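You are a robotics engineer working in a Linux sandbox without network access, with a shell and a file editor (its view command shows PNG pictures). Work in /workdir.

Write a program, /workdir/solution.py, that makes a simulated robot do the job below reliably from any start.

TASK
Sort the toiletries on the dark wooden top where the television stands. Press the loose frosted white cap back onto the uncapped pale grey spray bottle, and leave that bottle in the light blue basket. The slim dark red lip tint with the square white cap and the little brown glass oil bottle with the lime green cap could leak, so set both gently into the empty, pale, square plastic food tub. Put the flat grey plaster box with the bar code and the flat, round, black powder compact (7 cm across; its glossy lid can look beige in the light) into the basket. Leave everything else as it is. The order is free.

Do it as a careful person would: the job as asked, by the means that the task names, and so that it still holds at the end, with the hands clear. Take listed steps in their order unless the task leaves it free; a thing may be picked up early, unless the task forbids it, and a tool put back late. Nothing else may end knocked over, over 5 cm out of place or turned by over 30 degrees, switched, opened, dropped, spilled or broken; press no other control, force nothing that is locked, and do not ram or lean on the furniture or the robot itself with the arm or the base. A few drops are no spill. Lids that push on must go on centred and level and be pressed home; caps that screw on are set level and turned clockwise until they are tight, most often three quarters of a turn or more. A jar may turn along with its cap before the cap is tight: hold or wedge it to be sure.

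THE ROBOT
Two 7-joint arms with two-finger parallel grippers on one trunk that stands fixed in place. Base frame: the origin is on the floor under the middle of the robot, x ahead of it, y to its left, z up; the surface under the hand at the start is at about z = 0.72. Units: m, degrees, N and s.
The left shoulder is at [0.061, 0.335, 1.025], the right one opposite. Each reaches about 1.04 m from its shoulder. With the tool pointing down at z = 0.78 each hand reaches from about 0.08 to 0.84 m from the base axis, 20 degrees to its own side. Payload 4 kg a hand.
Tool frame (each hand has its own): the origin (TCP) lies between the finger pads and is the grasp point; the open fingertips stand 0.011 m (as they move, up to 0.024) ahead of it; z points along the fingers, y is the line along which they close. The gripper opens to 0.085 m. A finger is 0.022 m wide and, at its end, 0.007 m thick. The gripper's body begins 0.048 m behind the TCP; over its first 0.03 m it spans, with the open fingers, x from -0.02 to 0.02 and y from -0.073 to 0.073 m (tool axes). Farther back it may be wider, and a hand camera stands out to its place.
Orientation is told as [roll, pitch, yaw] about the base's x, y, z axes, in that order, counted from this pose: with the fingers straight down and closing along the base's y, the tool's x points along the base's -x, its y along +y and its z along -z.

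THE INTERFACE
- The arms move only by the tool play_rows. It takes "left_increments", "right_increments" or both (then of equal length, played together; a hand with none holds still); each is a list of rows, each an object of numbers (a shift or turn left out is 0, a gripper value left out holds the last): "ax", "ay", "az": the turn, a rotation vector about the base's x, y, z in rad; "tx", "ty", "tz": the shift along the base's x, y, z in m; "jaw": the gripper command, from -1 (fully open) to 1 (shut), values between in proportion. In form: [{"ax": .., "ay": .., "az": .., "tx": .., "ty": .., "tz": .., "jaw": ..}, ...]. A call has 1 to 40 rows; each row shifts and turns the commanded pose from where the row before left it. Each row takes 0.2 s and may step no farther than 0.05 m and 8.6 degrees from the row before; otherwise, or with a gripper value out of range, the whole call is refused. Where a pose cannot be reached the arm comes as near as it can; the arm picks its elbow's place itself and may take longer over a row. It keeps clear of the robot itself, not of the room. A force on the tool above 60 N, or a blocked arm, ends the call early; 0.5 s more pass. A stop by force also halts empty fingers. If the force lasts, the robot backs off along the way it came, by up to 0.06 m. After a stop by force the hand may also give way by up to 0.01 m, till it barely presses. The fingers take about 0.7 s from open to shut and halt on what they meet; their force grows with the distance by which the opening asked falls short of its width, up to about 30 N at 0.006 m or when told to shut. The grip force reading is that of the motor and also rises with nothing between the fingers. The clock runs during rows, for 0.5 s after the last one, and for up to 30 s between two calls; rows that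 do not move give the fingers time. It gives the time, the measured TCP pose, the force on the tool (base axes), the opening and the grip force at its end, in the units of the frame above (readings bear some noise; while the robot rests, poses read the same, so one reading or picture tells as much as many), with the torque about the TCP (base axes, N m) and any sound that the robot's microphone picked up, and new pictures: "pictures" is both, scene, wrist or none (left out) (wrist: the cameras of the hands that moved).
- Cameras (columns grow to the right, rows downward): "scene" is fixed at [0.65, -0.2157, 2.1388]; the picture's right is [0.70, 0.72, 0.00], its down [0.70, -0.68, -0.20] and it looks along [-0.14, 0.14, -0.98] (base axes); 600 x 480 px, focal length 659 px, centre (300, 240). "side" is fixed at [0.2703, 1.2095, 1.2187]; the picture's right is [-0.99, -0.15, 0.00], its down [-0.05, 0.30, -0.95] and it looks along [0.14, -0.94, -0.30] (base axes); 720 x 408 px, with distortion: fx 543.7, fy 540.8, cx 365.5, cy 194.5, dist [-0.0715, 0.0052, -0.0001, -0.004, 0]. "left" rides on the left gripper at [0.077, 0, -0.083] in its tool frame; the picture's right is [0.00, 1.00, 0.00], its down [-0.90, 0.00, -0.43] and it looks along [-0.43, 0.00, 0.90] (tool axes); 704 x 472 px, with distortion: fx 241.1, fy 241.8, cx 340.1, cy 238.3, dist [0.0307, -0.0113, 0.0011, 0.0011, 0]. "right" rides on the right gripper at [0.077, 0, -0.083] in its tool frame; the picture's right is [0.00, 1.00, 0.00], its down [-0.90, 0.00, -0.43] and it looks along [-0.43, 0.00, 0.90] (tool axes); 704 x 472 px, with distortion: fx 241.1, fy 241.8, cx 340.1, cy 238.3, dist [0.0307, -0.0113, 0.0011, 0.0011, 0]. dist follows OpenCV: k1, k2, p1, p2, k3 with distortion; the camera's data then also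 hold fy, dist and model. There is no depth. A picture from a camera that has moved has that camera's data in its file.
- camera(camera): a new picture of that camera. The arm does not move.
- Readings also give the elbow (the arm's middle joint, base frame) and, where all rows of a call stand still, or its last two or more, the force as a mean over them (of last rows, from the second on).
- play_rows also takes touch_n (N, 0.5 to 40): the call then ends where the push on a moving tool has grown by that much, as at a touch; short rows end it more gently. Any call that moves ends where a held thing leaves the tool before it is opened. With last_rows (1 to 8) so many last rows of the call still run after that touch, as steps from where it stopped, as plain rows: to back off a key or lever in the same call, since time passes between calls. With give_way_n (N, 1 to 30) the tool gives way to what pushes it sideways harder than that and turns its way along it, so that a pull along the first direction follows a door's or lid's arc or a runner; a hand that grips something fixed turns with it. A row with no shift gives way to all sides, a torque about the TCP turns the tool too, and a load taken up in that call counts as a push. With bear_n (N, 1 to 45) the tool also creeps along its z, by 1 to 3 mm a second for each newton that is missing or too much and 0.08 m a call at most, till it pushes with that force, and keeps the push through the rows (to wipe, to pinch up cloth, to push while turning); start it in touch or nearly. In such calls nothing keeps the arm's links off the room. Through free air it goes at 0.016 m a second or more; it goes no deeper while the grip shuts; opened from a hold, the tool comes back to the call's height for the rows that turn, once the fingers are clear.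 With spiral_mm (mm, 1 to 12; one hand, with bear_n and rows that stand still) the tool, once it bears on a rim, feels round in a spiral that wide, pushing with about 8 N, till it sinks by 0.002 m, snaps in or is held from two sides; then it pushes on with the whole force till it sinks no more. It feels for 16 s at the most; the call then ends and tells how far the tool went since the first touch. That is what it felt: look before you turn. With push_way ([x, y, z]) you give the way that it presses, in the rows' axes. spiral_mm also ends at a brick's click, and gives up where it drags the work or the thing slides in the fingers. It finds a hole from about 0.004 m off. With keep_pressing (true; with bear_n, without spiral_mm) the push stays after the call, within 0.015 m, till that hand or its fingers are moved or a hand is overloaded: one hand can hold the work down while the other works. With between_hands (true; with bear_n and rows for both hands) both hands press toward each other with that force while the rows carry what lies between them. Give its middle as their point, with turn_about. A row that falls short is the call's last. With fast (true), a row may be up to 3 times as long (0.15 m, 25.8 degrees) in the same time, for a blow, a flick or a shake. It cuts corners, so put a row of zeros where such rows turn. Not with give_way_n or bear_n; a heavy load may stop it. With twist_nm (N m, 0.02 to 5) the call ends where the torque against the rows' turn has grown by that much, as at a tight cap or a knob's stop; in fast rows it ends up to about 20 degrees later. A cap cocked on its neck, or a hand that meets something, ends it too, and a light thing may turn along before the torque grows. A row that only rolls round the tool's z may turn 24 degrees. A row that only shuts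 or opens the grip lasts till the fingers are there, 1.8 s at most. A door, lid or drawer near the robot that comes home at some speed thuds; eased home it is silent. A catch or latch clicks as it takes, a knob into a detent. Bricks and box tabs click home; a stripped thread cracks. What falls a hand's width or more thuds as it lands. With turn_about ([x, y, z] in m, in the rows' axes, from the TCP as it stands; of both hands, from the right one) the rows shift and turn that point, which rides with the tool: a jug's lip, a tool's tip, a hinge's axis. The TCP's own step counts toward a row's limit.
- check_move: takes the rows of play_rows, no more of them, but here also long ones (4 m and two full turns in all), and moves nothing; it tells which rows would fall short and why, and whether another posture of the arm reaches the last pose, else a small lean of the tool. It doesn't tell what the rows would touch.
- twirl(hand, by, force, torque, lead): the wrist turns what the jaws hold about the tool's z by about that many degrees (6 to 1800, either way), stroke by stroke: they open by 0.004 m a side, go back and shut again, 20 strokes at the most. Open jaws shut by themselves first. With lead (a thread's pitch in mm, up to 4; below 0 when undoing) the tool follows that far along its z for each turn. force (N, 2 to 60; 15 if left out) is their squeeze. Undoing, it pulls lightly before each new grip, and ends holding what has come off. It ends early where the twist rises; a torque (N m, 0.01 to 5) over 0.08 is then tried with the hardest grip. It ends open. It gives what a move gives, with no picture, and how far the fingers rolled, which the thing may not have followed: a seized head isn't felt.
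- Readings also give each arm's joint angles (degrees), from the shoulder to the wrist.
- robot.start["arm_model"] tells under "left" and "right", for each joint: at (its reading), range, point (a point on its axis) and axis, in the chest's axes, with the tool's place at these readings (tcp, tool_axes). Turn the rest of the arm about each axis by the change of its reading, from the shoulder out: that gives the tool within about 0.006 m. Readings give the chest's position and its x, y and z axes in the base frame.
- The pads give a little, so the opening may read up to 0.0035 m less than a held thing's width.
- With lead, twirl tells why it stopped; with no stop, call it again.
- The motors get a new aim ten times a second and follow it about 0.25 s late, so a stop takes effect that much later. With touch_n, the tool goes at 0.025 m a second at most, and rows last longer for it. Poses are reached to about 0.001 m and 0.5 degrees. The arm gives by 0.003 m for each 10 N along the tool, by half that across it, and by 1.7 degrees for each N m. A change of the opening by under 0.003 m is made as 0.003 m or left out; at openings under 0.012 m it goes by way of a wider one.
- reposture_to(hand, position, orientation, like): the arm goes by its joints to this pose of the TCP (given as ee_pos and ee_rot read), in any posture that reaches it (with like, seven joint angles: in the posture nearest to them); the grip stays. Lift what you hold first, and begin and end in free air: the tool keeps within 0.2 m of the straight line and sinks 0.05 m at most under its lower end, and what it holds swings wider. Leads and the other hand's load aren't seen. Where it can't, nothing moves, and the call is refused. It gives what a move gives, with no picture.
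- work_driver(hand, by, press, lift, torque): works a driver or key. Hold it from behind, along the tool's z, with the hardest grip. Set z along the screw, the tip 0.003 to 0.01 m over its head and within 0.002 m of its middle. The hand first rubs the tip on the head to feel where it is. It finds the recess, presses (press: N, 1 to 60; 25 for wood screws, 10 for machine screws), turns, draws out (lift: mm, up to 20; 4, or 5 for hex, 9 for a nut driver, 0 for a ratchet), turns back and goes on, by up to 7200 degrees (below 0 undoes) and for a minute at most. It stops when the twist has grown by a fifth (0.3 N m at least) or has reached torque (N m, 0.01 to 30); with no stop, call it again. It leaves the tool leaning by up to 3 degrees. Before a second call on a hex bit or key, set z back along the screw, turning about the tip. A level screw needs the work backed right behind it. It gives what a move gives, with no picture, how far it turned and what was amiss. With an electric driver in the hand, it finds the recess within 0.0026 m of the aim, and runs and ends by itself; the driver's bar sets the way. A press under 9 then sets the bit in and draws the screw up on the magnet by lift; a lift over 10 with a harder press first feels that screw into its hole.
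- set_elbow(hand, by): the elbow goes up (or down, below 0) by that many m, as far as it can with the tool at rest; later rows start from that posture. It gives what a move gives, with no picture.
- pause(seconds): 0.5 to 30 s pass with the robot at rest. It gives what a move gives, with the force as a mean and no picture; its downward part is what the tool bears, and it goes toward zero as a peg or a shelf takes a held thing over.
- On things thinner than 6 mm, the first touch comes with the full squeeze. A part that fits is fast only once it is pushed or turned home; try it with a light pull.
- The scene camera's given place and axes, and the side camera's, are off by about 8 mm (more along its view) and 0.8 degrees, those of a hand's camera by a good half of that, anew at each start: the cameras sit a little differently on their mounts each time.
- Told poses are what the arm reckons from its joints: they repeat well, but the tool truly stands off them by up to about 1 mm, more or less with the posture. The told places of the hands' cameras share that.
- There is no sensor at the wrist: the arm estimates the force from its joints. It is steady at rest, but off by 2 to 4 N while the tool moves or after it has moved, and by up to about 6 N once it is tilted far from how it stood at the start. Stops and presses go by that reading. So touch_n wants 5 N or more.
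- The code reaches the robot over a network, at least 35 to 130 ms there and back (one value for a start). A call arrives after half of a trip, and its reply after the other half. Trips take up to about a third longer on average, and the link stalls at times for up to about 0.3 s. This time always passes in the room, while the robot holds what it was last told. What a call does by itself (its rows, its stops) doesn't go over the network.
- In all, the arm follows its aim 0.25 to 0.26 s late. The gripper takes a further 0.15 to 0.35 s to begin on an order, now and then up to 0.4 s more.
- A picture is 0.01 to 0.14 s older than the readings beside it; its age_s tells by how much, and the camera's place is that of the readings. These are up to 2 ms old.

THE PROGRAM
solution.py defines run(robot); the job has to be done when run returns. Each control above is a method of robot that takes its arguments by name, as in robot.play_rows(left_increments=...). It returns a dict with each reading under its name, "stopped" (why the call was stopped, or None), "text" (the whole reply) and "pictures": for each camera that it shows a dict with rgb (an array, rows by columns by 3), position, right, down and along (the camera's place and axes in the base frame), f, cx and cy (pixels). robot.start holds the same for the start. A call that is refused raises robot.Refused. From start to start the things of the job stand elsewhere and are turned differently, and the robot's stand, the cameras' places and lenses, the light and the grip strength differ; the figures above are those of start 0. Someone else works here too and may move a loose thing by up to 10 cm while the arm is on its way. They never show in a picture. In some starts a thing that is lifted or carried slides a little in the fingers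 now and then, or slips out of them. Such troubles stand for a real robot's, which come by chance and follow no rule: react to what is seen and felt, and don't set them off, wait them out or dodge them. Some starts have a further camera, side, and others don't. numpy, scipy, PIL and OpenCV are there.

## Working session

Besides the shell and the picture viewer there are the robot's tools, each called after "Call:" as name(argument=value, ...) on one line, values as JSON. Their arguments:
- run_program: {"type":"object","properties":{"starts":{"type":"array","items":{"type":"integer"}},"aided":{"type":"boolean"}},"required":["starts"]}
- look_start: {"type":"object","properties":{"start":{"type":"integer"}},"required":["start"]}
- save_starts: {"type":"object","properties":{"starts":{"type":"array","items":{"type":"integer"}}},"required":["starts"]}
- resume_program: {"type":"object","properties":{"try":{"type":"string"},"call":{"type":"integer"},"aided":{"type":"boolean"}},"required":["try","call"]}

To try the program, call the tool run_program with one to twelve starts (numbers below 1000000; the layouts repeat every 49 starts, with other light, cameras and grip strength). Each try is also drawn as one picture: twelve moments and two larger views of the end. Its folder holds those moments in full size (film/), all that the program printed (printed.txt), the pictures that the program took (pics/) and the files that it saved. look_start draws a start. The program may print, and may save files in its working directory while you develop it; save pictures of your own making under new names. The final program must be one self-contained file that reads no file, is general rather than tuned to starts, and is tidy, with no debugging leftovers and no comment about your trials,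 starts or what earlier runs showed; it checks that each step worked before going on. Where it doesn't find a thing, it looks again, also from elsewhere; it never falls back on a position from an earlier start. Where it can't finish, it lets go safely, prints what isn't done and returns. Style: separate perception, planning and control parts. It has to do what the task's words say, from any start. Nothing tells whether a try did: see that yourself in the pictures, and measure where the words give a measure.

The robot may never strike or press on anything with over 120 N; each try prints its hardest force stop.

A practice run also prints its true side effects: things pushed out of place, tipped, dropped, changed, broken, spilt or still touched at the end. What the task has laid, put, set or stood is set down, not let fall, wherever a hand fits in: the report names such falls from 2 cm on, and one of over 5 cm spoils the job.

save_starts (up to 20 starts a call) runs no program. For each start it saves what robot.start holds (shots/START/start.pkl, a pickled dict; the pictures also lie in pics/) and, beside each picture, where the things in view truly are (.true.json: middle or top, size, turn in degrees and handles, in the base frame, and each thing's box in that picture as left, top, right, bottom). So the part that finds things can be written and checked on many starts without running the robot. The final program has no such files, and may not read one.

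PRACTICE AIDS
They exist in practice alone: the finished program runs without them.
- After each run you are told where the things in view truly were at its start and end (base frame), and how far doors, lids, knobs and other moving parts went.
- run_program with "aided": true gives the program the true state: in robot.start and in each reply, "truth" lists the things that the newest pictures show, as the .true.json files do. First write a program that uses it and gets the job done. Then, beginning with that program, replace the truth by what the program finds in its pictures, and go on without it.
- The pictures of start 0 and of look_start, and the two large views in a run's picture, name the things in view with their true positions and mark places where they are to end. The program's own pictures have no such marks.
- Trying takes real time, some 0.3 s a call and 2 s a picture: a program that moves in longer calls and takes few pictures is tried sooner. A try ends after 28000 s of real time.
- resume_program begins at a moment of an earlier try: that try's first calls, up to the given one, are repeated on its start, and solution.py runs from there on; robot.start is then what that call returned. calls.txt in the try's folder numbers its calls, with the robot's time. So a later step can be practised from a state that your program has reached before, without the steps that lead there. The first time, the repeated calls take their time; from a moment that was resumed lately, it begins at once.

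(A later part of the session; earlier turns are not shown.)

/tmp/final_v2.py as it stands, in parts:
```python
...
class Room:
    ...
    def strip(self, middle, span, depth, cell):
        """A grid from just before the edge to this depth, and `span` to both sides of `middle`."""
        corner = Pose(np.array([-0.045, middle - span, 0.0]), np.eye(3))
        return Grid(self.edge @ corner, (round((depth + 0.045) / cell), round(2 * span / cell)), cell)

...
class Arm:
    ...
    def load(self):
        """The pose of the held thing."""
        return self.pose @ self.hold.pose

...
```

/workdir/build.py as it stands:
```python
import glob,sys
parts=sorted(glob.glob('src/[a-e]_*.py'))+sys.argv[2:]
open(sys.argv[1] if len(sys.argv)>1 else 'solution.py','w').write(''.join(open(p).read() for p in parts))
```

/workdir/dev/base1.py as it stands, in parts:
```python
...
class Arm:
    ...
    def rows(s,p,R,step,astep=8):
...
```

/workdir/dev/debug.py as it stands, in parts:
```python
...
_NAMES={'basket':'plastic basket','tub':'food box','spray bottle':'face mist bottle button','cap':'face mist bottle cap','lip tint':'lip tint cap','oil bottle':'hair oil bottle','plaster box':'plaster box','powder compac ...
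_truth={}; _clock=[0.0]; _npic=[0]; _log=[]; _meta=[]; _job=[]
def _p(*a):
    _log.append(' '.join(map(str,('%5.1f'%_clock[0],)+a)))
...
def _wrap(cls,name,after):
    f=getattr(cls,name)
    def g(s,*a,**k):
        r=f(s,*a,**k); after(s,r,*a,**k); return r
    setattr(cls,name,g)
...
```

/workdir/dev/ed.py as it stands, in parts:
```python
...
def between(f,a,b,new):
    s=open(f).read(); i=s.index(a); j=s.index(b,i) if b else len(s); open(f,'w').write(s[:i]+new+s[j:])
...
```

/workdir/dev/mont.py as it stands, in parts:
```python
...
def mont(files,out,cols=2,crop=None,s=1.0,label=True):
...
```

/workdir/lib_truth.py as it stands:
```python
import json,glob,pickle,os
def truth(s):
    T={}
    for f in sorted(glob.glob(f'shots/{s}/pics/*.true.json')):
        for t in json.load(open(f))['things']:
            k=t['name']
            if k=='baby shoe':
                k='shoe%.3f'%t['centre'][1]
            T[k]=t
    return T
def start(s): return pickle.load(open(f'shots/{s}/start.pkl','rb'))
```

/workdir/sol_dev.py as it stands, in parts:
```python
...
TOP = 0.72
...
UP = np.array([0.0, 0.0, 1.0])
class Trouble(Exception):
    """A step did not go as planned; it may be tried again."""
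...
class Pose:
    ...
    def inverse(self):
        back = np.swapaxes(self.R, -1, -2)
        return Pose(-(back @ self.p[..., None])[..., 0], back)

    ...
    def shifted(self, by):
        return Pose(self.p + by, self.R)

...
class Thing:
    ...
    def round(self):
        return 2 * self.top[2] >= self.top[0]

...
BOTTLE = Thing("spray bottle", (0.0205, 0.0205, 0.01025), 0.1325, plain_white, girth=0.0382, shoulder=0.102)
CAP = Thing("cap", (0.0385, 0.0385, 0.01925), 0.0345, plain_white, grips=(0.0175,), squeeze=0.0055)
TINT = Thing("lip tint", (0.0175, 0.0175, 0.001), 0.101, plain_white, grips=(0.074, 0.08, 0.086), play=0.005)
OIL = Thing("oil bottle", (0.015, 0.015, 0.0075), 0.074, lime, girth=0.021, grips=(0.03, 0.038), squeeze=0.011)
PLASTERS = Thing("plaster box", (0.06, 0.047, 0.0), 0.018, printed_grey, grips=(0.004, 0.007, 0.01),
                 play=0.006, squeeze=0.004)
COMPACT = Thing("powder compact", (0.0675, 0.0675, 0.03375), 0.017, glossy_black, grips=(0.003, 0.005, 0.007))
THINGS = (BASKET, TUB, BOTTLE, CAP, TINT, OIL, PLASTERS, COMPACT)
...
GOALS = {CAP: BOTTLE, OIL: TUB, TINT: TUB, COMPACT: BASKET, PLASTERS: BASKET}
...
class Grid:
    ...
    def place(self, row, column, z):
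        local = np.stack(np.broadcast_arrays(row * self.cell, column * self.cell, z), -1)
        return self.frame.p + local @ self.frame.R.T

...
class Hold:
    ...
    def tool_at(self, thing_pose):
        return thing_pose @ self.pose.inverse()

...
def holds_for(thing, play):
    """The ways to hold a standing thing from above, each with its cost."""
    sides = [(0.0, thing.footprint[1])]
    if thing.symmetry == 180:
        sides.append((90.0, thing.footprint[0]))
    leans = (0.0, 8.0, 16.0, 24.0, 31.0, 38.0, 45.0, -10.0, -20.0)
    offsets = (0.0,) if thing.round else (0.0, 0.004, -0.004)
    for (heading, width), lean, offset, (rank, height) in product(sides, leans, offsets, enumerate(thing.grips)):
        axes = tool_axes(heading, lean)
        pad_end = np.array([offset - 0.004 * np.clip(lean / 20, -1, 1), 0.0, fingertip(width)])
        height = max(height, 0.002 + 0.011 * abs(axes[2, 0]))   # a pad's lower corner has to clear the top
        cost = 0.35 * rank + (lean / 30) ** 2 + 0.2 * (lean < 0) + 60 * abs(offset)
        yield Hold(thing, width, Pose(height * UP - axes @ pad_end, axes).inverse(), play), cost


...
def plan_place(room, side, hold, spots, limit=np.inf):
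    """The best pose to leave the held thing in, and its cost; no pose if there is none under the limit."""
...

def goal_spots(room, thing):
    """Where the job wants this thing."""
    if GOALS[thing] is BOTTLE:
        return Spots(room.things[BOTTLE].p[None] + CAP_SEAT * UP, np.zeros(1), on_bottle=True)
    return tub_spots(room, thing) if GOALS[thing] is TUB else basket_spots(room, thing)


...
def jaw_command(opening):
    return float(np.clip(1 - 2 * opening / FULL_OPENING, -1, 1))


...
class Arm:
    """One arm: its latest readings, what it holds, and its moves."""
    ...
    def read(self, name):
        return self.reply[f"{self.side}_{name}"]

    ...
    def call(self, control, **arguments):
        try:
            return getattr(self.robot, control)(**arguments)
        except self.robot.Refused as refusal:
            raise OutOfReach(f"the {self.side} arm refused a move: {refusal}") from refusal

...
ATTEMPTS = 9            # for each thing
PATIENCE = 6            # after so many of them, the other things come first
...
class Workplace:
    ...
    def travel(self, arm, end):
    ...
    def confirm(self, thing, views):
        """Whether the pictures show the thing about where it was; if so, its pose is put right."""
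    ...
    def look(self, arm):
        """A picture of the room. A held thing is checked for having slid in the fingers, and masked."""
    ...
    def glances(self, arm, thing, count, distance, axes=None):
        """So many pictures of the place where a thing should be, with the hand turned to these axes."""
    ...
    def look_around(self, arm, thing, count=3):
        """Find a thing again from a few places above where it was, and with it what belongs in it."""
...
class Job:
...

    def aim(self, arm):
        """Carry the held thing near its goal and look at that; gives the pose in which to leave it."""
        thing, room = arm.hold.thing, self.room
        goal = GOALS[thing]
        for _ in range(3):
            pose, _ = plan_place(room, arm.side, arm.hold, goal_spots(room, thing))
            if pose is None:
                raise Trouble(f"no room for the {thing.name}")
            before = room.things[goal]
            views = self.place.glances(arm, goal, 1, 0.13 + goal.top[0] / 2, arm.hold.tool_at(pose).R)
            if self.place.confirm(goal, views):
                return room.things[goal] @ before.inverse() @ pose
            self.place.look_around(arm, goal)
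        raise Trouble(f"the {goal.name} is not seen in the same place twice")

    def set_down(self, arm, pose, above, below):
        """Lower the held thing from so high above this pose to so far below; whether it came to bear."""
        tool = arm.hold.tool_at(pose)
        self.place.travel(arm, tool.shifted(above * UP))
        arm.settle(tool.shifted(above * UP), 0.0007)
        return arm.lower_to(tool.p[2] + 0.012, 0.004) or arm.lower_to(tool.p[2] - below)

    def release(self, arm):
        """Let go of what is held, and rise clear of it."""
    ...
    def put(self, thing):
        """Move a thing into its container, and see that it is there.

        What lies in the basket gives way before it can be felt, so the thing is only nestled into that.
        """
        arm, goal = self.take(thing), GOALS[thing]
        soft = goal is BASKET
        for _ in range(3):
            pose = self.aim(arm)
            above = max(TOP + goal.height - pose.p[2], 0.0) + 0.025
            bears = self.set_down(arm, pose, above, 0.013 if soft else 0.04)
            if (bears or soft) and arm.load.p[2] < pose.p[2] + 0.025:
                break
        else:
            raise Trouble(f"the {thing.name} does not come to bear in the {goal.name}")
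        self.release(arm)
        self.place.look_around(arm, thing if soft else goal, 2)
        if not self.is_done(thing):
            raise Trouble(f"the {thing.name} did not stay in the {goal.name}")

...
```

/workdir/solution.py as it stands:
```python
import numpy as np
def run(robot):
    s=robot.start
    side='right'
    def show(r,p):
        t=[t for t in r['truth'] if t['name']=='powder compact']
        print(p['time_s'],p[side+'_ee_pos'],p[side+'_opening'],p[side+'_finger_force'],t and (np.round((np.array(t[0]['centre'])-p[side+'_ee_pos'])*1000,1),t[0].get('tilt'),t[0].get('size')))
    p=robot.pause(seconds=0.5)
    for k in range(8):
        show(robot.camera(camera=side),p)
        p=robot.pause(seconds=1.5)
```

Call:
resume_program(try="034_start4900", call=333, aided=true)

```text
start 4900: the program ran to its end; ended at 398 s after 17 calls; force stops 0; side effects: compact is still touched; compact lid is still touched; picture: runs/038_start4900/film.png
truly, at the start (base frame, m): face mist bottle middle [0.48, -0.199, 0.779], turned 30.0 degrees; lip tint middle [0.433, -0.029, 0.757], turned -65.0 degrees; food box middle [0.574, 0.371, 0.745], turned 169.0 degrees; hair oil bottle middle [0.56, 0.12, 0.755], turned -90.0 degrees; powder compact middle [0.475, 0.087, 0.725], turned -103.0 degrees; plastic basket middle [0.46, -0.117, 0.774], turned -103.0 degrees; plaster box middle [0.422, -0.411, 0.729], turned -40.0 degrees; face mist bottle button middle [0.48, -0.199, 0.848], slid to -0.0 (shut 0.0, open 0.005); television middle [0.676, -0.265, 0.925], turned -90.0 degrees; body scrub tube middle [0.438, -0.18, 0.782], turned -171.0 degrees; day cream tube middle [0.406, -0.153, 0.78], turned 161.0 degrees; lid middle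 [0.56, 0.12, 0.787], turned -90.0 degrees; face wash tube middle [0.412, -0.12, 0.782], turned 140.0 degrees; lip tint cap middle [0.433, -0.029, 0.803], turned -65.0 degrees; baby shoe middle [0.482, -0.12, 0.774]; baby shoe middle [0.491, -0.062, 0.774]
truly, at the end (base frame, m): face mist bottle middle [0.481, -0.199, 0.779], turned 30.0 degrees; lip tint middle [0.591, 0.382, 0.757], turned 70.0 degrees; food box middle [0.574, 0.371, 0.745], turned 168.0 degrees; hair oil bottle middle [0.559, 0.36, 0.758], turned 65.0 degrees; powder compact middle [0.419, -0.073, 0.958], turned 125.0 degrees; plastic basket middle [0.46, -0.117, 0.774], turned -103.0 degrees; plaster box middle [0.422, -0.411, 0.729], turned -40.0 degrees; powder compact lid middle [0.42, -0.073, 0.968], turned to -0.0 degrees (shut 0.0, open 110.0); face mist bottle button middle [0.481, -0.199, 0.848], slid to -0.0 (shut 0.0, open 0.005); face mist bottle cap middle [0.481, -0.199, 0.843], turned -90.0 degrees; face wash tube middle [0.412, -0.12, 0.782], turned 140.0 degrees; day cream tube middle [0.406, -0.153, 0.78], turned 161.0 degrees; baby shoe middle [0.491, -0.062, 0.774]; baby shoe middle [0.482, -0.12, 0.774]; body scrub tube middle [0.438, -0.18, 0.782], turned -171.0 degrees; soap box middle [0.484, -0.063, 0.74], turned -13.0 degrees
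truly, parts that move: face mist bottle button slides from 0 (shut) to 5 (open) mm: -0 at the start, -0 to -0 on the way, -0 at the end; powder compact lid turns from 0 (shut) to 110 (open) degrees: -0 at the start, -0 to -0 on the way, -0 at the end; television power button slides from 0 (shut) to 2 (open) mm: -0 at the start, -0 to -0 on the way, -0 at the end
381.1 [0.4171, -0.0738, 0.9758] 0.0673 27.9 (array([  1.9,   0.8, -17.8]), 1, [0.068, 0.068, 0.011])
383.3 [0.4171, -0.0737, 0.9759] 0.0673 27.5 (array([  1.9,   0.7, -17.9]), 1, [0.068, 0.068, 0.011])
385.4 [0.4171, -0.0737, 0.9758] 0.0673 27.7 (array([  1.9,   0.7, -17.8]), 1, [0.068, 0.068, 0.011])
387.6 [0.4171, -0.0737, 0.9758] 0.0673 27.6 (array([  1.9,   0.7, -17.8]), 1, [0.068, 0.068, 0.011])
389.8 [0.4171, -0.0737, 0.9759] 0.0673 27.4 (array([  1.9,   0.7, -17.9]), 1, [0.068, 0.068, 0.011])
391.9 [0.4171, -0.0737, 0.9758] 0.0673 27.8 (array([  1.9,   0.7, -17.8]), 1, [0.068, 0.068, 0.011])
394.1 [0.4171, -0.0737, 0.9758] 0.0673 27.7 (array([  1.9,   0.7, -17.8]), 1, [0.068, 0.068, 0.011])
396.3 [0.4171, -0.0737, 0.9758] 0.0673 27.5 (array([  1.9,   0.7, -17.8]), 1, [0.068, 0.068, 0.011])
```

```bash
cd /workdir; ls runs/038_start4900/pics | tail -20; python - <<'E'
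import glob,re
from dev.mont import mont
d='runs/038_start4900'
F=sorted([f for f in glob.glob(d+'/pics/*right.png') if '/000_' not in f],key=lambda f:int(re.findall(r'/(\d+)_[a-z]+\.png',f)[0]))
mont([F[-1],'runs/034_start4900/pics/369_right.png'],'pics/m.png',2,crop=(150,200,550,472),s=2)
E
tail -22 runs/038_start4900/calls.txt
```

```text
373_right.json
373_right.png
375_right.json
375_right.png
377_right.json
377_right.png
379_right.json
379_right.png
381_right.json
381_right.png
384_right.json
384_right.png
386_right.json
386_right.png
388_right.json
388_right.png
329 373.8 s play_rows
330 375.5 s play_rows
331 377.1 s play_rows
332 378.7 s play_rows
333 380.0 s play_rows
334 381.1 s pause
335 381.2 s camera
336 383.3 s pause
337 383.3 s camera
338 385.4 s pause
339 385.5 s camera
340 387.6 s pause
341 387.7 s camera
342 389.8 s pause
343 389.8 s camera
344 391.9 s pause
345 392.0 s camera
346 394.1 s pause
347 394.2 s camera
348 396.3 s pause
349 396.3 s camera
350 398.4 s pause
```

View /workdir/pics/m.png

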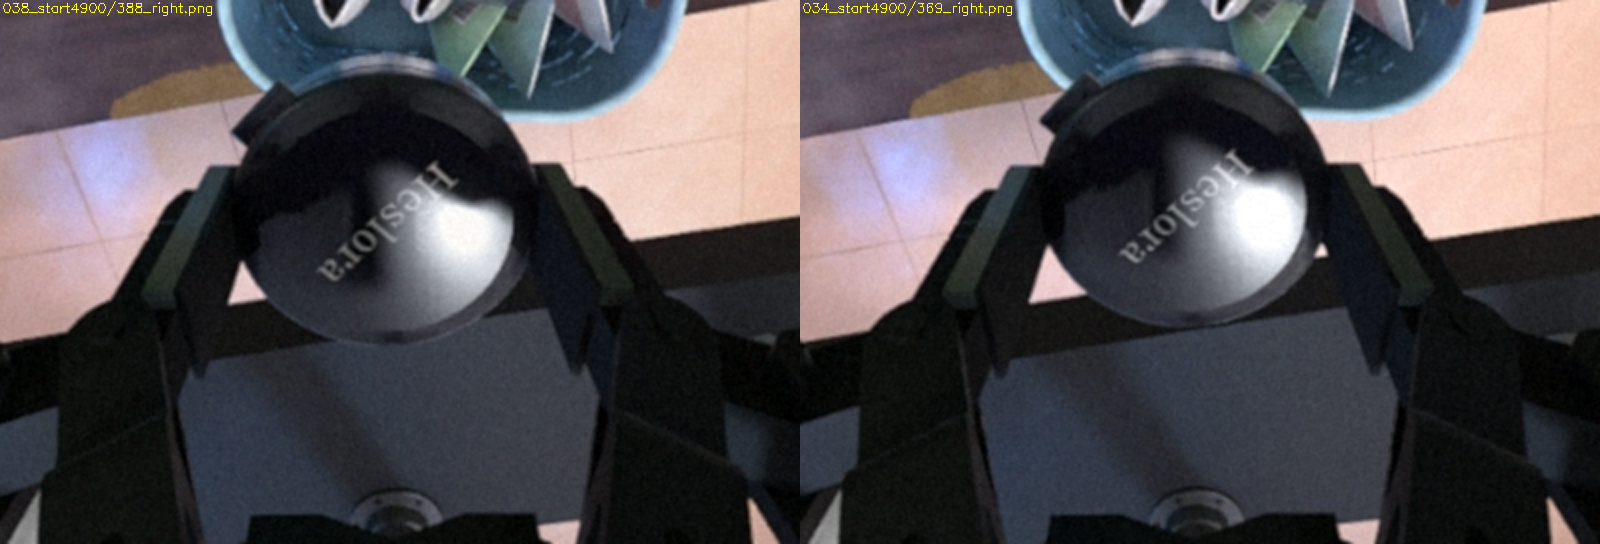

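```bash
cd /workdir; cat > dev/probe.py <<'E'
import numpy as np
def run(robot):
    side='right'
    def show(r):
        t=[t for t in r['truth'] if t['name']=='powder compact']
        return '%.1f z%.3f o%.4f f%.0f %s'%(r['time_s'],r[side+'_ee_pos'][2],r[side+'_opening'],r[side+'_finger_force'],t and (np.round((np.array(t[0]['centre'])-r[side+'_ee_pos'])*1000,1).tolist(),t[0].get('tilt')))
    last=None
    for k in range(40):
        d=0.015 if (k//3)%2==0 else -0.015
        r=robot.play_rows(right_increments=[{'tz':d,'ty':d/2}]*2,pictures='wrist')
        print(show(r),r['stopped'] or '')
        if r['right_finger_force']<3: break
E
cp dev/probe.py solution.py
```

```text
(no output)
```

Call:
resume_program(try="034_start4900", call=328, aided=true)

```text
start 4900: the program ran to its end; ended at 412 s after 40 calls; force stops 0; side effects: compact is still touched; compact lid is still touched; picture: runs/039_start4900/film.png
truly, at the start (base frame, m): face mist bottle middle [0.48, -0.199, 0.779], turned 30.0 degrees; lip tint middle [0.433, -0.029, 0.757], turned -65.0 degrees; food box middle [0.574, 0.371, 0.745], turned 169.0 degrees; hair oil bottle middle [0.56, 0.12, 0.755], turned -90.0 degrees; powder compact middle [0.475, 0.087, 0.725], turned -103.0 degrees; plastic basket middle [0.46, -0.117, 0.774], turned -103.0 degrees; plaster box middle [0.422, -0.411, 0.729], turned -40.0 degrees; face mist bottle button middle [0.48, -0.199, 0.848], slid to -0.0 (shut 0.0, open 0.005); television middle [0.676, -0.265, 0.925], turned -90.0 degrees; body scrub tube middle [0.438, -0.18, 0.782], turned -171.0 degrees; day cream tube middle [0.406, -0.153, 0.78], turned 161.0 degrees; lid middle [0.56, 0.12, 0.787], turned -90.0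 degrees; face wash tube middle [0.412, -0.12, 0.782], turned 140.0 degrees; lip tint cap middle [0.433, -0.029, 0.803], turned -65.0 degrees; baby shoe middle [0.482, -0.12, 0.774]; baby shoe middle [0.491, -0.062, 0.774]
truly, at the end (base frame, m): face mist bottle middle [0.481, -0.199, 0.779], turned 30.0 degrees; lip tint middle [0.591, 0.382, 0.757], turned 70.0 degrees; food box middle [0.574, 0.371, 0.745], turned 168.0 degrees; hair oil bottle middle [0.559, 0.36, 0.758], turned 65.0 degrees; powder compact middle [0.458, 0.068, 0.92], turned -143.0 degrees; plastic basket middle [0.46, -0.117, 0.774], turned -103.0 degrees; plaster box middle [0.422, -0.411, 0.729], turned -40.0 degrees; powder compact lid middle [0.458, 0.069, 0.93], turned to -0.0 degrees (shut 0.0, open 110.0); baby shoe middle [0.491, -0.062, 0.774]; cotton pad box middle [0.592, 0.001, 0.775], turned -90.0 degrees; soap box middle [0.484, -0.063, 0.74], turned -13.0 degrees; television power button middle [0.631, 0.07, 0.759], slid to -0.0 (shut 0.0, open 0.002); baby shoe middle [0.482, -0.12, 0.774]; face wash tube middle [0.412, -0.12, 0.782], turned 140.0 degrees; day cream tube middle [0.406, -0.153, 0.78], turned 161.0 degrees; face mask box middle [0.481, -0.129, 0.74], turned -103.0 degrees
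truly, parts that move: face mist bottle button slides from 0 (shut) to 5 (open) mm: -0 at the start, -0 to -0 on the way, -0 at the end; powder compact lid turns from 0 (shut) to 110 (open) degrees: -0 at the start, -0 to -0 on the way, -0 at the end; television power button slides from 0 (shut) to 2 (open) mm: -0 at the start, -0 to -0 on the way, -0 at the end
373.2 z0.904 o0.0673 f28 ([-0.3, 1.6, -14.5], 4) 
374.2 z0.936 o0.0673 f28 ([-0.2, 1.8, -14.7], 4) 
375.2 z0.964 o0.0673 f28 ([-0.5, 2.2, -15.3], 4) 
376.2 z0.935 o0.0673 f27 ([-0.6, 2.0, -14.7], 4) 
377.2 z0.904 o0.0673 f27 ([-0.7, 1.9, -15.2], 4) 
378.2 z0.875 o0.0673 f27 ([-0.1, 1.9, -14.6], 4) 
379.2 z0.905 o0.0673 f28 ([-0.7, 2.2, -14.8], 4) 
380.2 z0.935 o0.0673 f27 ([-0.4, 2.3, -14.9], 4) 
381.1 z0.965 o0.0673 f27 ([0.2, 2.4, -14.7], 4) 
382.1 z0.935 o0.0673 f28 ([-0.7, 2.3, -14.8], 4) 
383.1 z0.904 o0.0673 f28 ([-0.8, 2.4, -14.5], 4) 
384.1 z0.875 o0.0673 f28 ([-0.5, 2.0, -14.6], 4) 
385.1 z0.904 o0.0673 f28 ([-0.2, 1.6, -15.4], 4) 
386.1 z0.934 o0.0673 f28 ([-0.4, 2.6, -15.5], 4) 
387.2 z0.964 o0.0673 f28 ([-0.1, 2.5, -15.2], 4) 
388.2 z0.935 o0.0673 f28 ([0.0, 2.5, -14.9], 4) 
389.2 z0.905 o0.0673 f28 ([-0.6, 2.3, -14.7], 4) 
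390.2 z0.874 o0.0673 f28 ([-0.5, 1.7, -14.4], 4) 
391.2 z0.905 o0.0673 f28 ([0.0, 2.2, -14.6], 4) 
392.2 z0.936 o0.0673 f27 ([0.0, 2.4, -14.9], 4) 
393.1 z0.965 o0.0673 f27 ([-0.5, 2.2, -15.0], 4) 
394.1 z0.934 o0.0673 f28 ([-0.3, 2.4, -15.3], 4) 
395.1 z0.904 o0.0673 f28 ([0.2, 1.6, -15.2], 4) 
396.1 z0.875 o0.0673 f28 ([0.5, 2.5, -14.9], 4) 
397.1 z0.905 o0.0673 f28 ([-0.5, 1.6, -15.0], 4) 
398.1 z0.935 o0.0673 f27 ([0.0, 1.8, -14.6], 4) 
399.1 z0.965 o0.0673 f27 ([0.2, 2.5, -14.8], 4) 
400.1 z0.935 o0.0673 f27 ([-0.2, 1.8, -15.1], 4) 
401.0 z0.904 o0.0673 f27 ([-0.7, 1.8, -14.5], 4) 
402.0 z0.874 o0.0673 f28 ([-0.3, 2.5, -14.3], 4) 
403.0 z0.905 o0.0673 f27 ([-0.7, 2.3, -15.1], 4) 
404.0 z0.935 o0.0673 f28 ([-0.3, 2.3, -15.4], 4) 
405.0 z0.965 o0.0673 f27 ([-0.1, 2.2, -15.0], 4) 
406.0 z0.934 o0.0673 f27 ([0.0, 2.3, -14.5], 4) 
407.0 z0.904 o0.0673 f27 ([-0.3, 1.5, -15.3], 4) 
407.9 z0.875 o0.0673 f27 ([-0.3, 2.1, -15.0], 4) 
408.9 z0.904 o0.0673 f28 ([0.0, 1.6, -14.4], 4) 
409.9 z0.935 o0.0673 f28 ([-0.5, 2.5, -14.7], 4) 
410.9 z0.965 o0.0673 f28 ([-0.6, 2.1, -15.5], 4) 
411.9 z0.935 o0.0673 f27 ([-0.2, 1.5, -14.8], 4)
```

```bash
cd /workdir; cat > dev/probe.py <<'E'
import numpy as np
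def run(robot):
    side='right'
    def show(r,p):
        t=[t for t in r['truth'] if t['name']=='powder compact']
        print(p['time_s'],p[side+'_opening'],p[side+'_finger_force'],t and (np.round((np.array(t[0]['centre'])-p[side+'_ee_pos'])*1000,1),t[0].get('tilt')))
    p=robot.pause(seconds=0.5)
    for k in range(5):
        show(robot.camera(camera=side),p)
        p=robot.pause(seconds=0.5)
E
cp dev/probe.py solution.py
```

```text
(no output)
```

Call:
resume_program(try="034_start4900", call=335, aided=true)

```text
start 4900: the program ran to its end; ended at 387 s after 11 calls; force stops 0; side effects: compact is still touched; compact lid is still touched; picture: runs/040_start4900/film.png
truly, at the start (base frame, m): face mist bottle middle [0.48, -0.199, 0.779], turned 30.0 degrees; lip tint middle [0.433, -0.029, 0.757], turned -65.0 degrees; food box middle [0.574, 0.371, 0.745], turned 169.0 degrees; hair oil bottle middle [0.56, 0.12, 0.755], turned -90.0 degrees; powder compact middle [0.475, 0.087, 0.725], turned -103.0 degrees; plastic basket middle [0.46, -0.117, 0.774], turned -103.0 degrees; plaster box middle [0.422, -0.411, 0.729], turned -40.0 degrees; face mist bottle button middle [0.48, -0.199, 0.848], slid to -0.0 (shut 0.0, open 0.005); television middle [0.676, -0.265, 0.925], turned -90.0 degrees; body scrub tube middle [0.438, -0.18, 0.782], turned -171.0 degrees; day cream tube middle [0.406, -0.153, 0.78], turned 161.0 degrees; lid middle [0.56, 0.12, 0.787], turned -90.0 degrees; face wash tube middle [0.412, -0.12, 0.782], turned 140.0 degrees; lip tint cap middle [0.433, -0.029, 0.803], turned -65.0 degrees; baby shoe middle [0.482, -0.12, 0.774]; baby shoe middle [0.491, -0.062, 0.774]
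truly, at the end (base frame, m): face mist bottle middle [0.481, -0.199, 0.779], turned 30.0 degrees; lip tint middle [0.591, 0.382, 0.757], turned 70.0 degrees; food box middle [0.574, 0.371, 0.745], turned 168.0 degrees; hair oil bottle middle [0.559, 0.36, 0.758], turned 65.0 degrees; powder compact middle [0.419, -0.073, 0.961], turned 126.0 degrees; plastic basket middle [0.46, -0.117, 0.774], turned -103.0 degrees; plaster box middle [0.422, -0.411, 0.729], turned -40.0 degrees; powder compact lid middle [0.42, -0.073, 0.971], turned to -0.0 degrees (shut 0.0, open 110.0); face mist bottle button middle [0.481, -0.199, 0.848], slid to -0.0 (shut 0.0, open 0.005); face mist bottle cap middle [0.481, -0.199, 0.843], turned -90.0 degrees; face wash tube middle [0.412, -0.12, 0.782], turned 140.0 degrees; day cream tube middle [0.406, -0.153, 0.78], turned 161.0 degrees; baby shoe middle [0.491, -0.062, 0.774]; baby shoe middle [0.482, -0.12, 0.774]; body scrub tube middle [0.438, -0.18, 0.782], turned -171.0 degrees; soap box middle [0.484, -0.063, 0.74], turned -13.0 degrees
truly, parts that move: face mist bottle button slides from 0 (shut) to 5 (open) mm: -0 at the start, -0 to -0 on the way, -0 at the end; powder compact lid turns from 0 (shut) to 110 (open) degrees: 0 at the start, 0 to 0 on the way, -0 at the end
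381.3 0.0673 27.9 (array([  1.9,   0.8, -14.8]), 1)
382.5 0.0673 27.5 (array([  1.9,   0.8, -14.8]), 1)
383.6 0.0673 27.7 (array([  1.9,   0.8, -14.8]), 1)
384.8 0.0673 27.6 (array([  1.9,   0.8, -14.8]), 1)
386.2 0.0673 27.4 (array([  1.9,   0.8, -14.8]), 1)
```

```bash
cd /workdir; cp /tmp/final_v2.py solution.py; cat dev/util.py; cat dev/exp_drop.py; python - <<'E'
import glob,re,json,numpy as np,cv2
from dev.mont import mont
d='runs/034_start4920'
F=sorted([f for f in glob.glob(d+'/pics/*.png') if '/000_' not in f],key=lambda f:int(re.findall(r'/(\d+)_[a-z]+\.png',f)[0]))
cams=[int(l.split()[0]) for l in open(d+'/calls.txt') if l.strip().endswith('camera')]
P=np.array([0.826,0.216,0.747]); out=[]
for c,f in zip(cams,F):
    if c<337: continue
    j=json.load(open(f[:-3]+'json')); R=np.column_stack([j[k] for k in('right','down','along')]); q=(P-j['position'])@R
    u,v=j['cx']+j['f']*q[0]/q[2],j['cy']+j['f']*q[1]/q[2]
    if q[2]>0 and 80<u<620 and 60<v<300: out.append((np.linalg.norm(q),f,int(u),int(v)))
out.sort(); ims=[]
for dd,f,u,v in out[:40:5]:
    im=cv2.imread(f)[v-60:v+60,u-80:u+80]; ims.append(cv2.resize(im,None,fx=2.5,fy=2.5,interpolation=cv2.INTER_CUBIC)); print(round(dd,2),f)
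mont(ims,'pics/m.png',4)
E
```

```text
import sys; sys.path.insert(0,'/workdir')
from sol_dev import *
from lib_truth import *
from dev.mont import mont
def tool_of(m): return Pose(np.array(m['ee_pos']),Rotation.from_euler('xyz',m['ee_rot'],degrees=True).as_matrix()@FINGERS_DOWN)
def cam_of(d):
    return Pose(np.array(d['position']),Rotation.from_matrix(np.column_stack([d[k] for k in ("right","down","along")])).as_matrix())
def world(T):
    b=T['plastic basket']; R=about_z(b['yaw']+103.); return Pose(np.array([*b['centre'][:2],0])-R@[0.46,-0.117,0],R)
import glob,pickle,os,time,json
from dev.cam import load
NAMES={BASKET.name:'plastic basket',TUB.name:'food box',BOTTLE.name:'face mist bottle',CAP.name:'face mist bottle cap',TINT.name:'lip tint',OIL.name:'hair oil bottle',PLASTERS.name:'plaster box',COMPACT.name:'powder compact'}
ALL=[BASKET,TUB,BOTTLE,CAP,TINT,OIL,PLASTERS,COMPACT]
from dev.pic import files
def run_views(d,idx,opening=0.085):
    M=pickle.load(open(d+'/meta.pkl','rb')); F=files(d); V=[]
    for i in idx:
        m=M['meta'][i-1]; v=View(m['side'],load(F[i]),tool_of(m),m.get('opening') or opening)
        e=M['errors'].get(m['side']); v.remount(Pose(*e) if e else None); V.append(v)
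    return V
FIXED={CAP:(0.52,-0.29,-90),TINT:(0.433,-0.029,-65),OIL:(0.56,0.12,-90),PLASTERS:(0.422,-0.412,-40),BOTTLE:(0.48,-0.199,30)}
def true_poses(d):
    s=int(d.split('start')[1])%49; T=truth(s); W=world(T); P={}
    for t in ALL:
        k=NAMES[t.name]; z=TOP+0.003*(t in(BOTTLE,TINT))
        P[t]=Pose(np.array([*T[k]['centre'][:2],z]),about_z(float(T[k]['yaw']))) if k in T else W@Pose(np.array([*FIXED[t][:2],z]),about_z(float(FIXED[t][2]))) if t in FIXED else None
    return P,W

def meta(d): return pickle.load(open(d+'/meta.pkl','rb'))['meta']
def survey_views(d):
    M=meta(d); n=0
    while n<len(M) and abs((tool_of(M[n])@CAMERA_MOUNT).p[2]-1.03)<0.004 and M[n]['opening']>0.084: n+=1
    V=run_views(d,range(1,n+1)); c=d+'/calib2.pkl'
    if not os.path.exists(c):
        for v in V: v.remount(None)
        E={h:find_mount_error([v for v in V if v.camera==h]) for h in HANDS}
        pickle.dump({h:(e.p,e.R) for h,e in E.items() if e},open(c,'wb'))
    E=pickle.load(open(c,'rb')); V=[v for v in V if v.camera in E]
    for v in V: v.remount(Pose(*E[v.camera]))
    return V
def room_of(d):
    V=survey_views(d); P,W=true_poses(d); e=find_front_edge(V); m=find_blue_patch(V,e); room=Room(e)
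    room.things={t:P[t] for t in ALL if P[t]}
    g=room.strip(m,0.7,0.38,0.003); c=d+'/relief2.npy'
    if not os.path.exists(c): np.save(c,find_relief(V,g))
    wall=find_wall(V,g); room.set_relief(g,np.load(c),wall,find_bare_wood(V,g))
    return room,V,W,wall

def replay(d,own=True):
    V=survey_views(d)
    if own: V=run_views(d,range(1,len(V)+1))
    w=Workplace.__new__(Workplace); w.room=Room(find_front_edge(V)); w.middle=find_blue_patch(V,w.room.edge)
    w.surveys=0; w.handled=set(); w.take_pictures=lambda span:V; w.survey(THINGS); return w,V

def _drop_run(robot):
    job=Job(robot); place=job.place
    place.get_ready(); place.survey(THINGS)
    rng=np.random.default_rng(int(1e4*job.room.things[TUB].p[0]))
    for thing in (TINT,OIL,CAP):
        arm=job.take(thing); hold=arm.hold; h=rng.choice([0.025,0.04,0.06,0.09])
        start=arm.load
        rows=[{'tz':0.02} for _ in range(int(h/0.02+0.99))]
        for r in rows: r['tz']=h/len(rows)
        arm.play(rows); arm.hold=None
        arm.play([{'jaw':jaw_command(hold.width+0.004)}]); arm.play([{'jaw':jaw_command(hold.tight)}])
        out=[]
        def tr():
            t={t['name']:t for t in robot.camera(camera=arm.side).get('truth',[])}.get({TINT:'lip tint',OIL:'hair oil bottle',CAP:'face mist bottle cap'}[thing])
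            return t and (_mm(np.subtract(t['centre'],start.p)),t.get('tilt'))
        out.append((arm.opening,arm.read('finger_force'),tr()))
        arm.open_to(hold.loose); out.append(tr())
        arm.go(arm.pose.shifted(0.08*UP)); out.append(tr())
        robot.pause(seconds=5); out.append(tr())
        try: place.glances(arm,thing,3,0.22)
        except Trouble: pass
        print(thing.name,h,'lean',round(np.degrees(np.arcsin(arm.pose.R[2,0]))),out,'pic',_npic[0])
_run=_drop_run
0.28 runs/034_start4920/pics/392_left.png
0.29 runs/034_start4920/pics/726_left.png
0.29 runs/034_start4920/pics/946_left.png
0.31 runs/034_start4920/pics/512_left.png
0.32 runs/034_start4920/pics/943_left.png
0.35 runs/034_start4920/pics/509_left.png
0.39 runs/034_start4920/pics/709_left.png
```

View /workdir/pics/m.png

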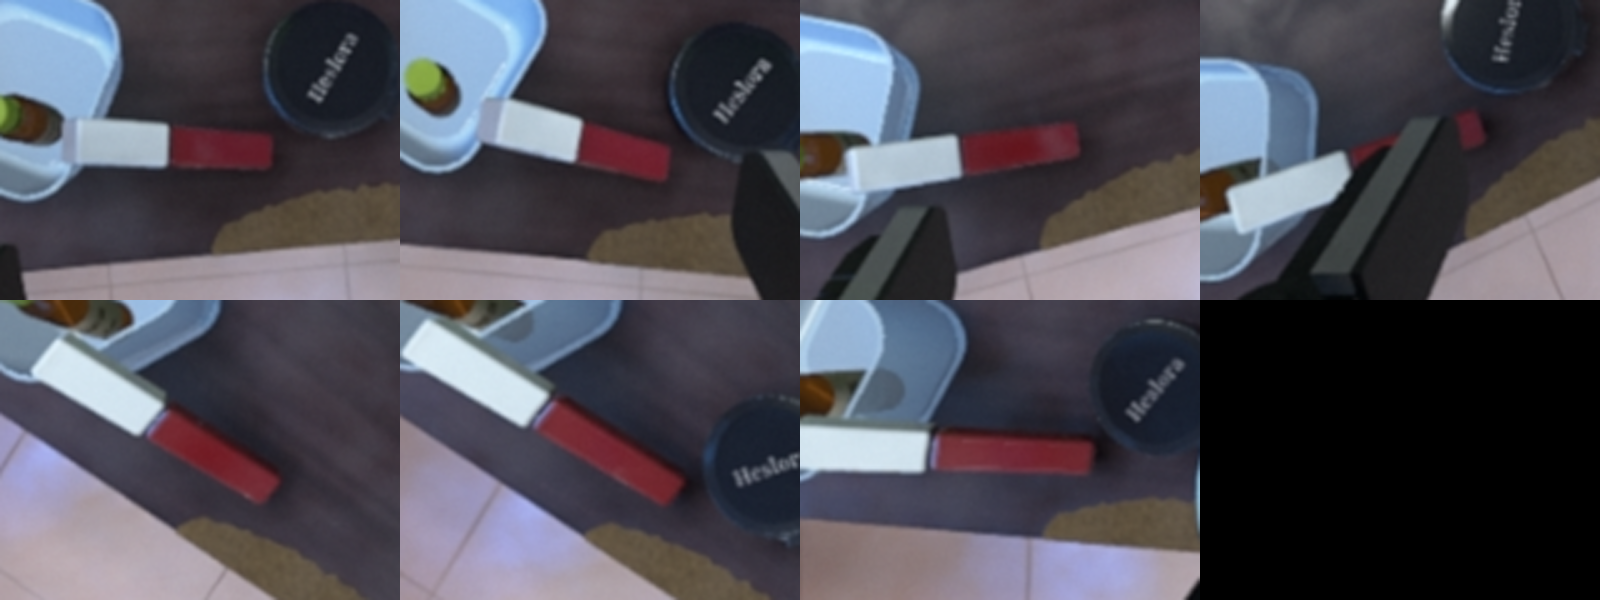

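```bash
cd /workdir; grep -H "slipped" runs/*/log.txt | cut -c1-110 | head -40; ls runs/*/log.txt | wc -l; python - <<'E'
import glob,re,json,numpy as np,cv2
from dev.mont import mont
d='runs/034_start4920'
F=sorted([f for f in glob.glob(d+'/pics/*.png') if '/000_' not in f],key=lambda f:int(re.findall(r'/(\d+)_[a-z]+\.png',f)[0]))
T=json.load(open(glob.glob('shots/20/**/*scene.true.json',recursive=True)[0]))
T=T if isinstance(T,list) else T.get('things',T)
for t in T:
    if t['name'] in('hair oil bottle','lid','lip tint','lip tint cap','powder compact','powder compact lid','plaster box'): print(t)
P=np.array([t for t in T if t['name']=='hair oil bottle'][0]['centre']); out=[]
for f in F[:60]:
    j=json.load(open(f[:-3]+'json')); R=np.column_stack([j[k] for k in('right','down','along')]); q=(P-j['position'])@R
    u,v=j['cx']+j['f']*q[0]/q[2],j['cy']+j['f']*q[1]/q[2]
    if q[2]>0 and 80<u<620 and 60<v<340 and np.linalg.norm(q)<0.4: out.append((np.hypot(*(P-j['position'])[:2])/np.linalg.norm(q),f,int(u),int(v)))
out.sort(reverse=True); ims=[]
for dd,f,u,v in out[:8]:
    im=cv2.imread(f)[v-50:v+50,u-50:u+50]; ims.append(cv2.resize(im,None,fx=2,fy=2,interpolation=cv2.INTER_CUBIC))
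mont(ims,'pics/m.png',8)
E
```

```text
runs/020_start36/log.txt:304.8 !! Trouble the powder compact slipped out of the fingers
runs/021_start52/log.txt:154.2 !! Trouble the oil bottle slipped out of the fingers
runs/021_start93/log.txt:219.9 !! Trouble the powder compact slipped out of the fingers
runs/024_start52/log.txt:234.3 !! Trouble the powder compact slipped out of the fingers
runs/024_start52/log.txt:426.4 !! Trouble the powder compact slipped out of the fingers
runs/026_start108/log.txt:172.8 !! Trouble the oil bottle slipped in the fingers
runs/030_start158/log.txt:146.4 !! Trouble the oil bottle slipped in the fingers
runs/030_start159/log.txt:248.9 !! Trouble the powder compact slipped out of the fingers
runs/032_start997/log.txt:201.5 !! Trouble the lip tint slipped out of the fingers
runs/032_start997/log.txt:323.1 !! Trouble the powder compact slipped out of the fingers
runs/035_start4920/log.txt:198.3 !! Trouble the lip tint slipped out of the fingers
86
{'name': 'lip tint', 'centre': [0.71, 0.098, 0.757], 'size': [0.018, 0.018, 0.068], 'yaw': -110.0, 'tilt': 0, 'foot_top_z': [0.723, 0.791]}
{'name': 'hair oil bottle', 'centre': [0.905, 0.113, 0.755], 'size': [0.021, 0.021, 0.07], 'yaw': -135.0, 'tilt': 0, 'foot_top_z': [0.72, 0.79], 'box': [314, 391, 323, 404]}
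{'name': 'powder compact', 'centre': [0.805, 0.147, 0.725], 'size': [0.068, 0.068, 0.011], 'yaw': -81.0, 'tilt': 0, 'foot_top_z': [0.72, 0.731]}
{'name': 'plaster box', 'centre': [0.432, -0.165, 0.729], 'size': [0.06, 0.047, 0.018], 'yaw': -85.0, 'tilt': 0, 'foot_top_z': [0.72, 0.738], 'box': [205, 183, 230, 204]}
```

View /workdir/pics/m.png

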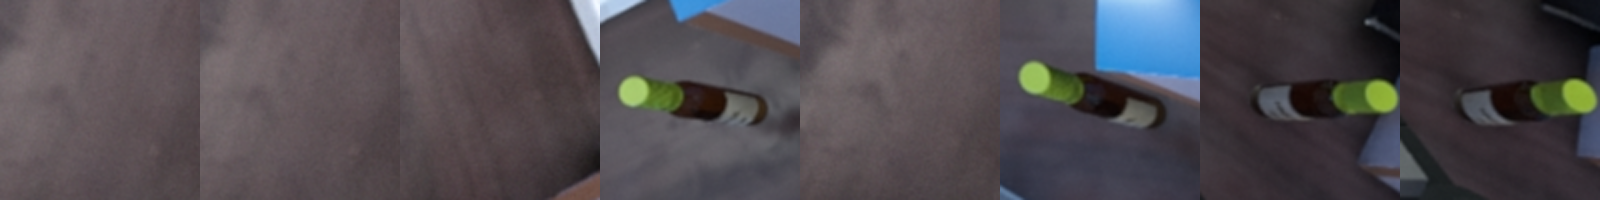

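```bash
cd /workdir; cp -r src /tmp/src_v2; cat > /tmp/e1.py <<'E'
from dev.ed import *
sub(A,"grips=(0.074, 0.08, 0.086), play=0.005)","grips=(0.05, 0.074, 0.08, 0.086),\n             play=0.005)")
sub(A,"grips=(0.004, 0.007, 0.01),","grips=(0.0025, 0.006, 0.01),")
sub(A,"grips=(0.003, 0.005, 0.007))","grips=(0.0015, 0.004, 0.007))")
sub(C,"""        height = max(height, 0.002 + 0.011 * abs(axes[2, 0]))   # a pad's lower corner has to clear the top
""","""        lower_corner = 0.011 * abs(axes[2, 0]) + pad_end[0] * axes[2, 0]
        height = max(height, lower_corner + 0.0015)
""")
between(J,"    def aim(self, arm):","    def set_down(",'''    def aim(self, arm):
        """Carry the held thing to its goal and look at that; gives the pose in which to leave it.

        A container mostly shows well enough from right above; the bottle is hidden from there.
        """
        thing, room = arm.hold.thing, self.room
        goal = GOALS[thing]
        for from_above in (goal is not BOTTLE, False, False):
            pose, _ = plan_place(room, arm.side, arm.hold, goal_spots(room, thing))
            if pose is None:
                raise Trouble(f"no room for the {thing.name}")
            before, tool = room.things[goal], arm.hold.tool_at(pose)
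            if from_above:
                self.place.travel(arm, tool.shifted(over_the_rim(goal, pose) * UP))
                views = [self.place.look(arm)]
            else:
                views = self.place.glances(arm, goal, 1, 0.13 + goal.top[0] / 2, tool.R)
            if self.place.confirm(goal, views):
                return room.things[goal] @ before.inverse() @ pose
            self.place.look_around(arm, goal)
        raise Trouble(f"the {goal.name} is not seen in the same place twice")

''')
sub(J,"""            above = max(TOP + goal.height - pose.p[2], 0.0) + 0.025
            bears = self.set_down(arm, pose, above, 0.013 if soft else 0.04)
""","""            bears = self.set_down(arm, pose, over_the_rim(goal, pose), 0.013 if soft else 0.04)
""")
sub(C,"def goal_spots(room, thing):",'''def over_the_rim(container, pose):
    """How far above this pose a thing hangs clear of the container."""
    return max(TOP + container.height - pose.p[2], 0.0) + 0.028


def goal_spots(room, thing):''')
E
python -c "exec(open('/tmp/e1.py').read())"
cat > dev/exp_slip.py <<'E'

_rng=[None]; _left={}
_play0=Arm.play
def _state(name):
    t=_truth.get(_NAMES[name] if name!='lip tint' else 'lip tint'); return t and (t['centre'],t.get('yaw'),t.get('tilt'))
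def _play(s,rows,**o):
    t=s.hold and s.hold.thing
    if _rng[0] is None:
        _rng[0]=np.random.default_rng(int(1e6*abs(s.robot.start['pictures']['scene']['position'][0]))%100000+SEED)
        _left.update({t:int(_rng[0].integers(2,14)) for t in INJECT})
    if t in _left and not o and 'jaw' not in rows[0]:
        if _left[t]<len(rows):
            j=_left.pop(t); rows=[dict(r) for r in rows[:j+3]]; rows[j]['jaw']=jaw_command(s.hold.width+0.005)
            s.reply=s.call('play_rows',**{s.side+'_increments':rows}); _p('INJECT',t.name,np.round(s.load.p,3))
            s.call('pause',seconds=0.6)
            return _play0(s,[{'jaw':jaw_command(s.hold.tight)}])
        _left[t]-=len(rows)
    return _play0(s,rows,**o)
Arm.play=_play
_wrap(Workplace,'survey',lambda s,r,w:_p('SURVEY#%d'%_npic[0],[(t.name,_state(t.name),t in s.room.things) for t in s.handled]))
E
cat > /tmp/cfg.py <<'E'

SEED=0; INJECT=(CAP,OIL,TINT,COMPACT,PLASTERS); ATTEMPTS=2; PATIENCE=1
E
python build.py solution.py dev/debug.py dev/exp_slip.py /tmp/cfg.py; python -c "import ast;ast.parse(open('solution.py').read())"; python build.py sol_dev.py
```

```text
(no output)
```

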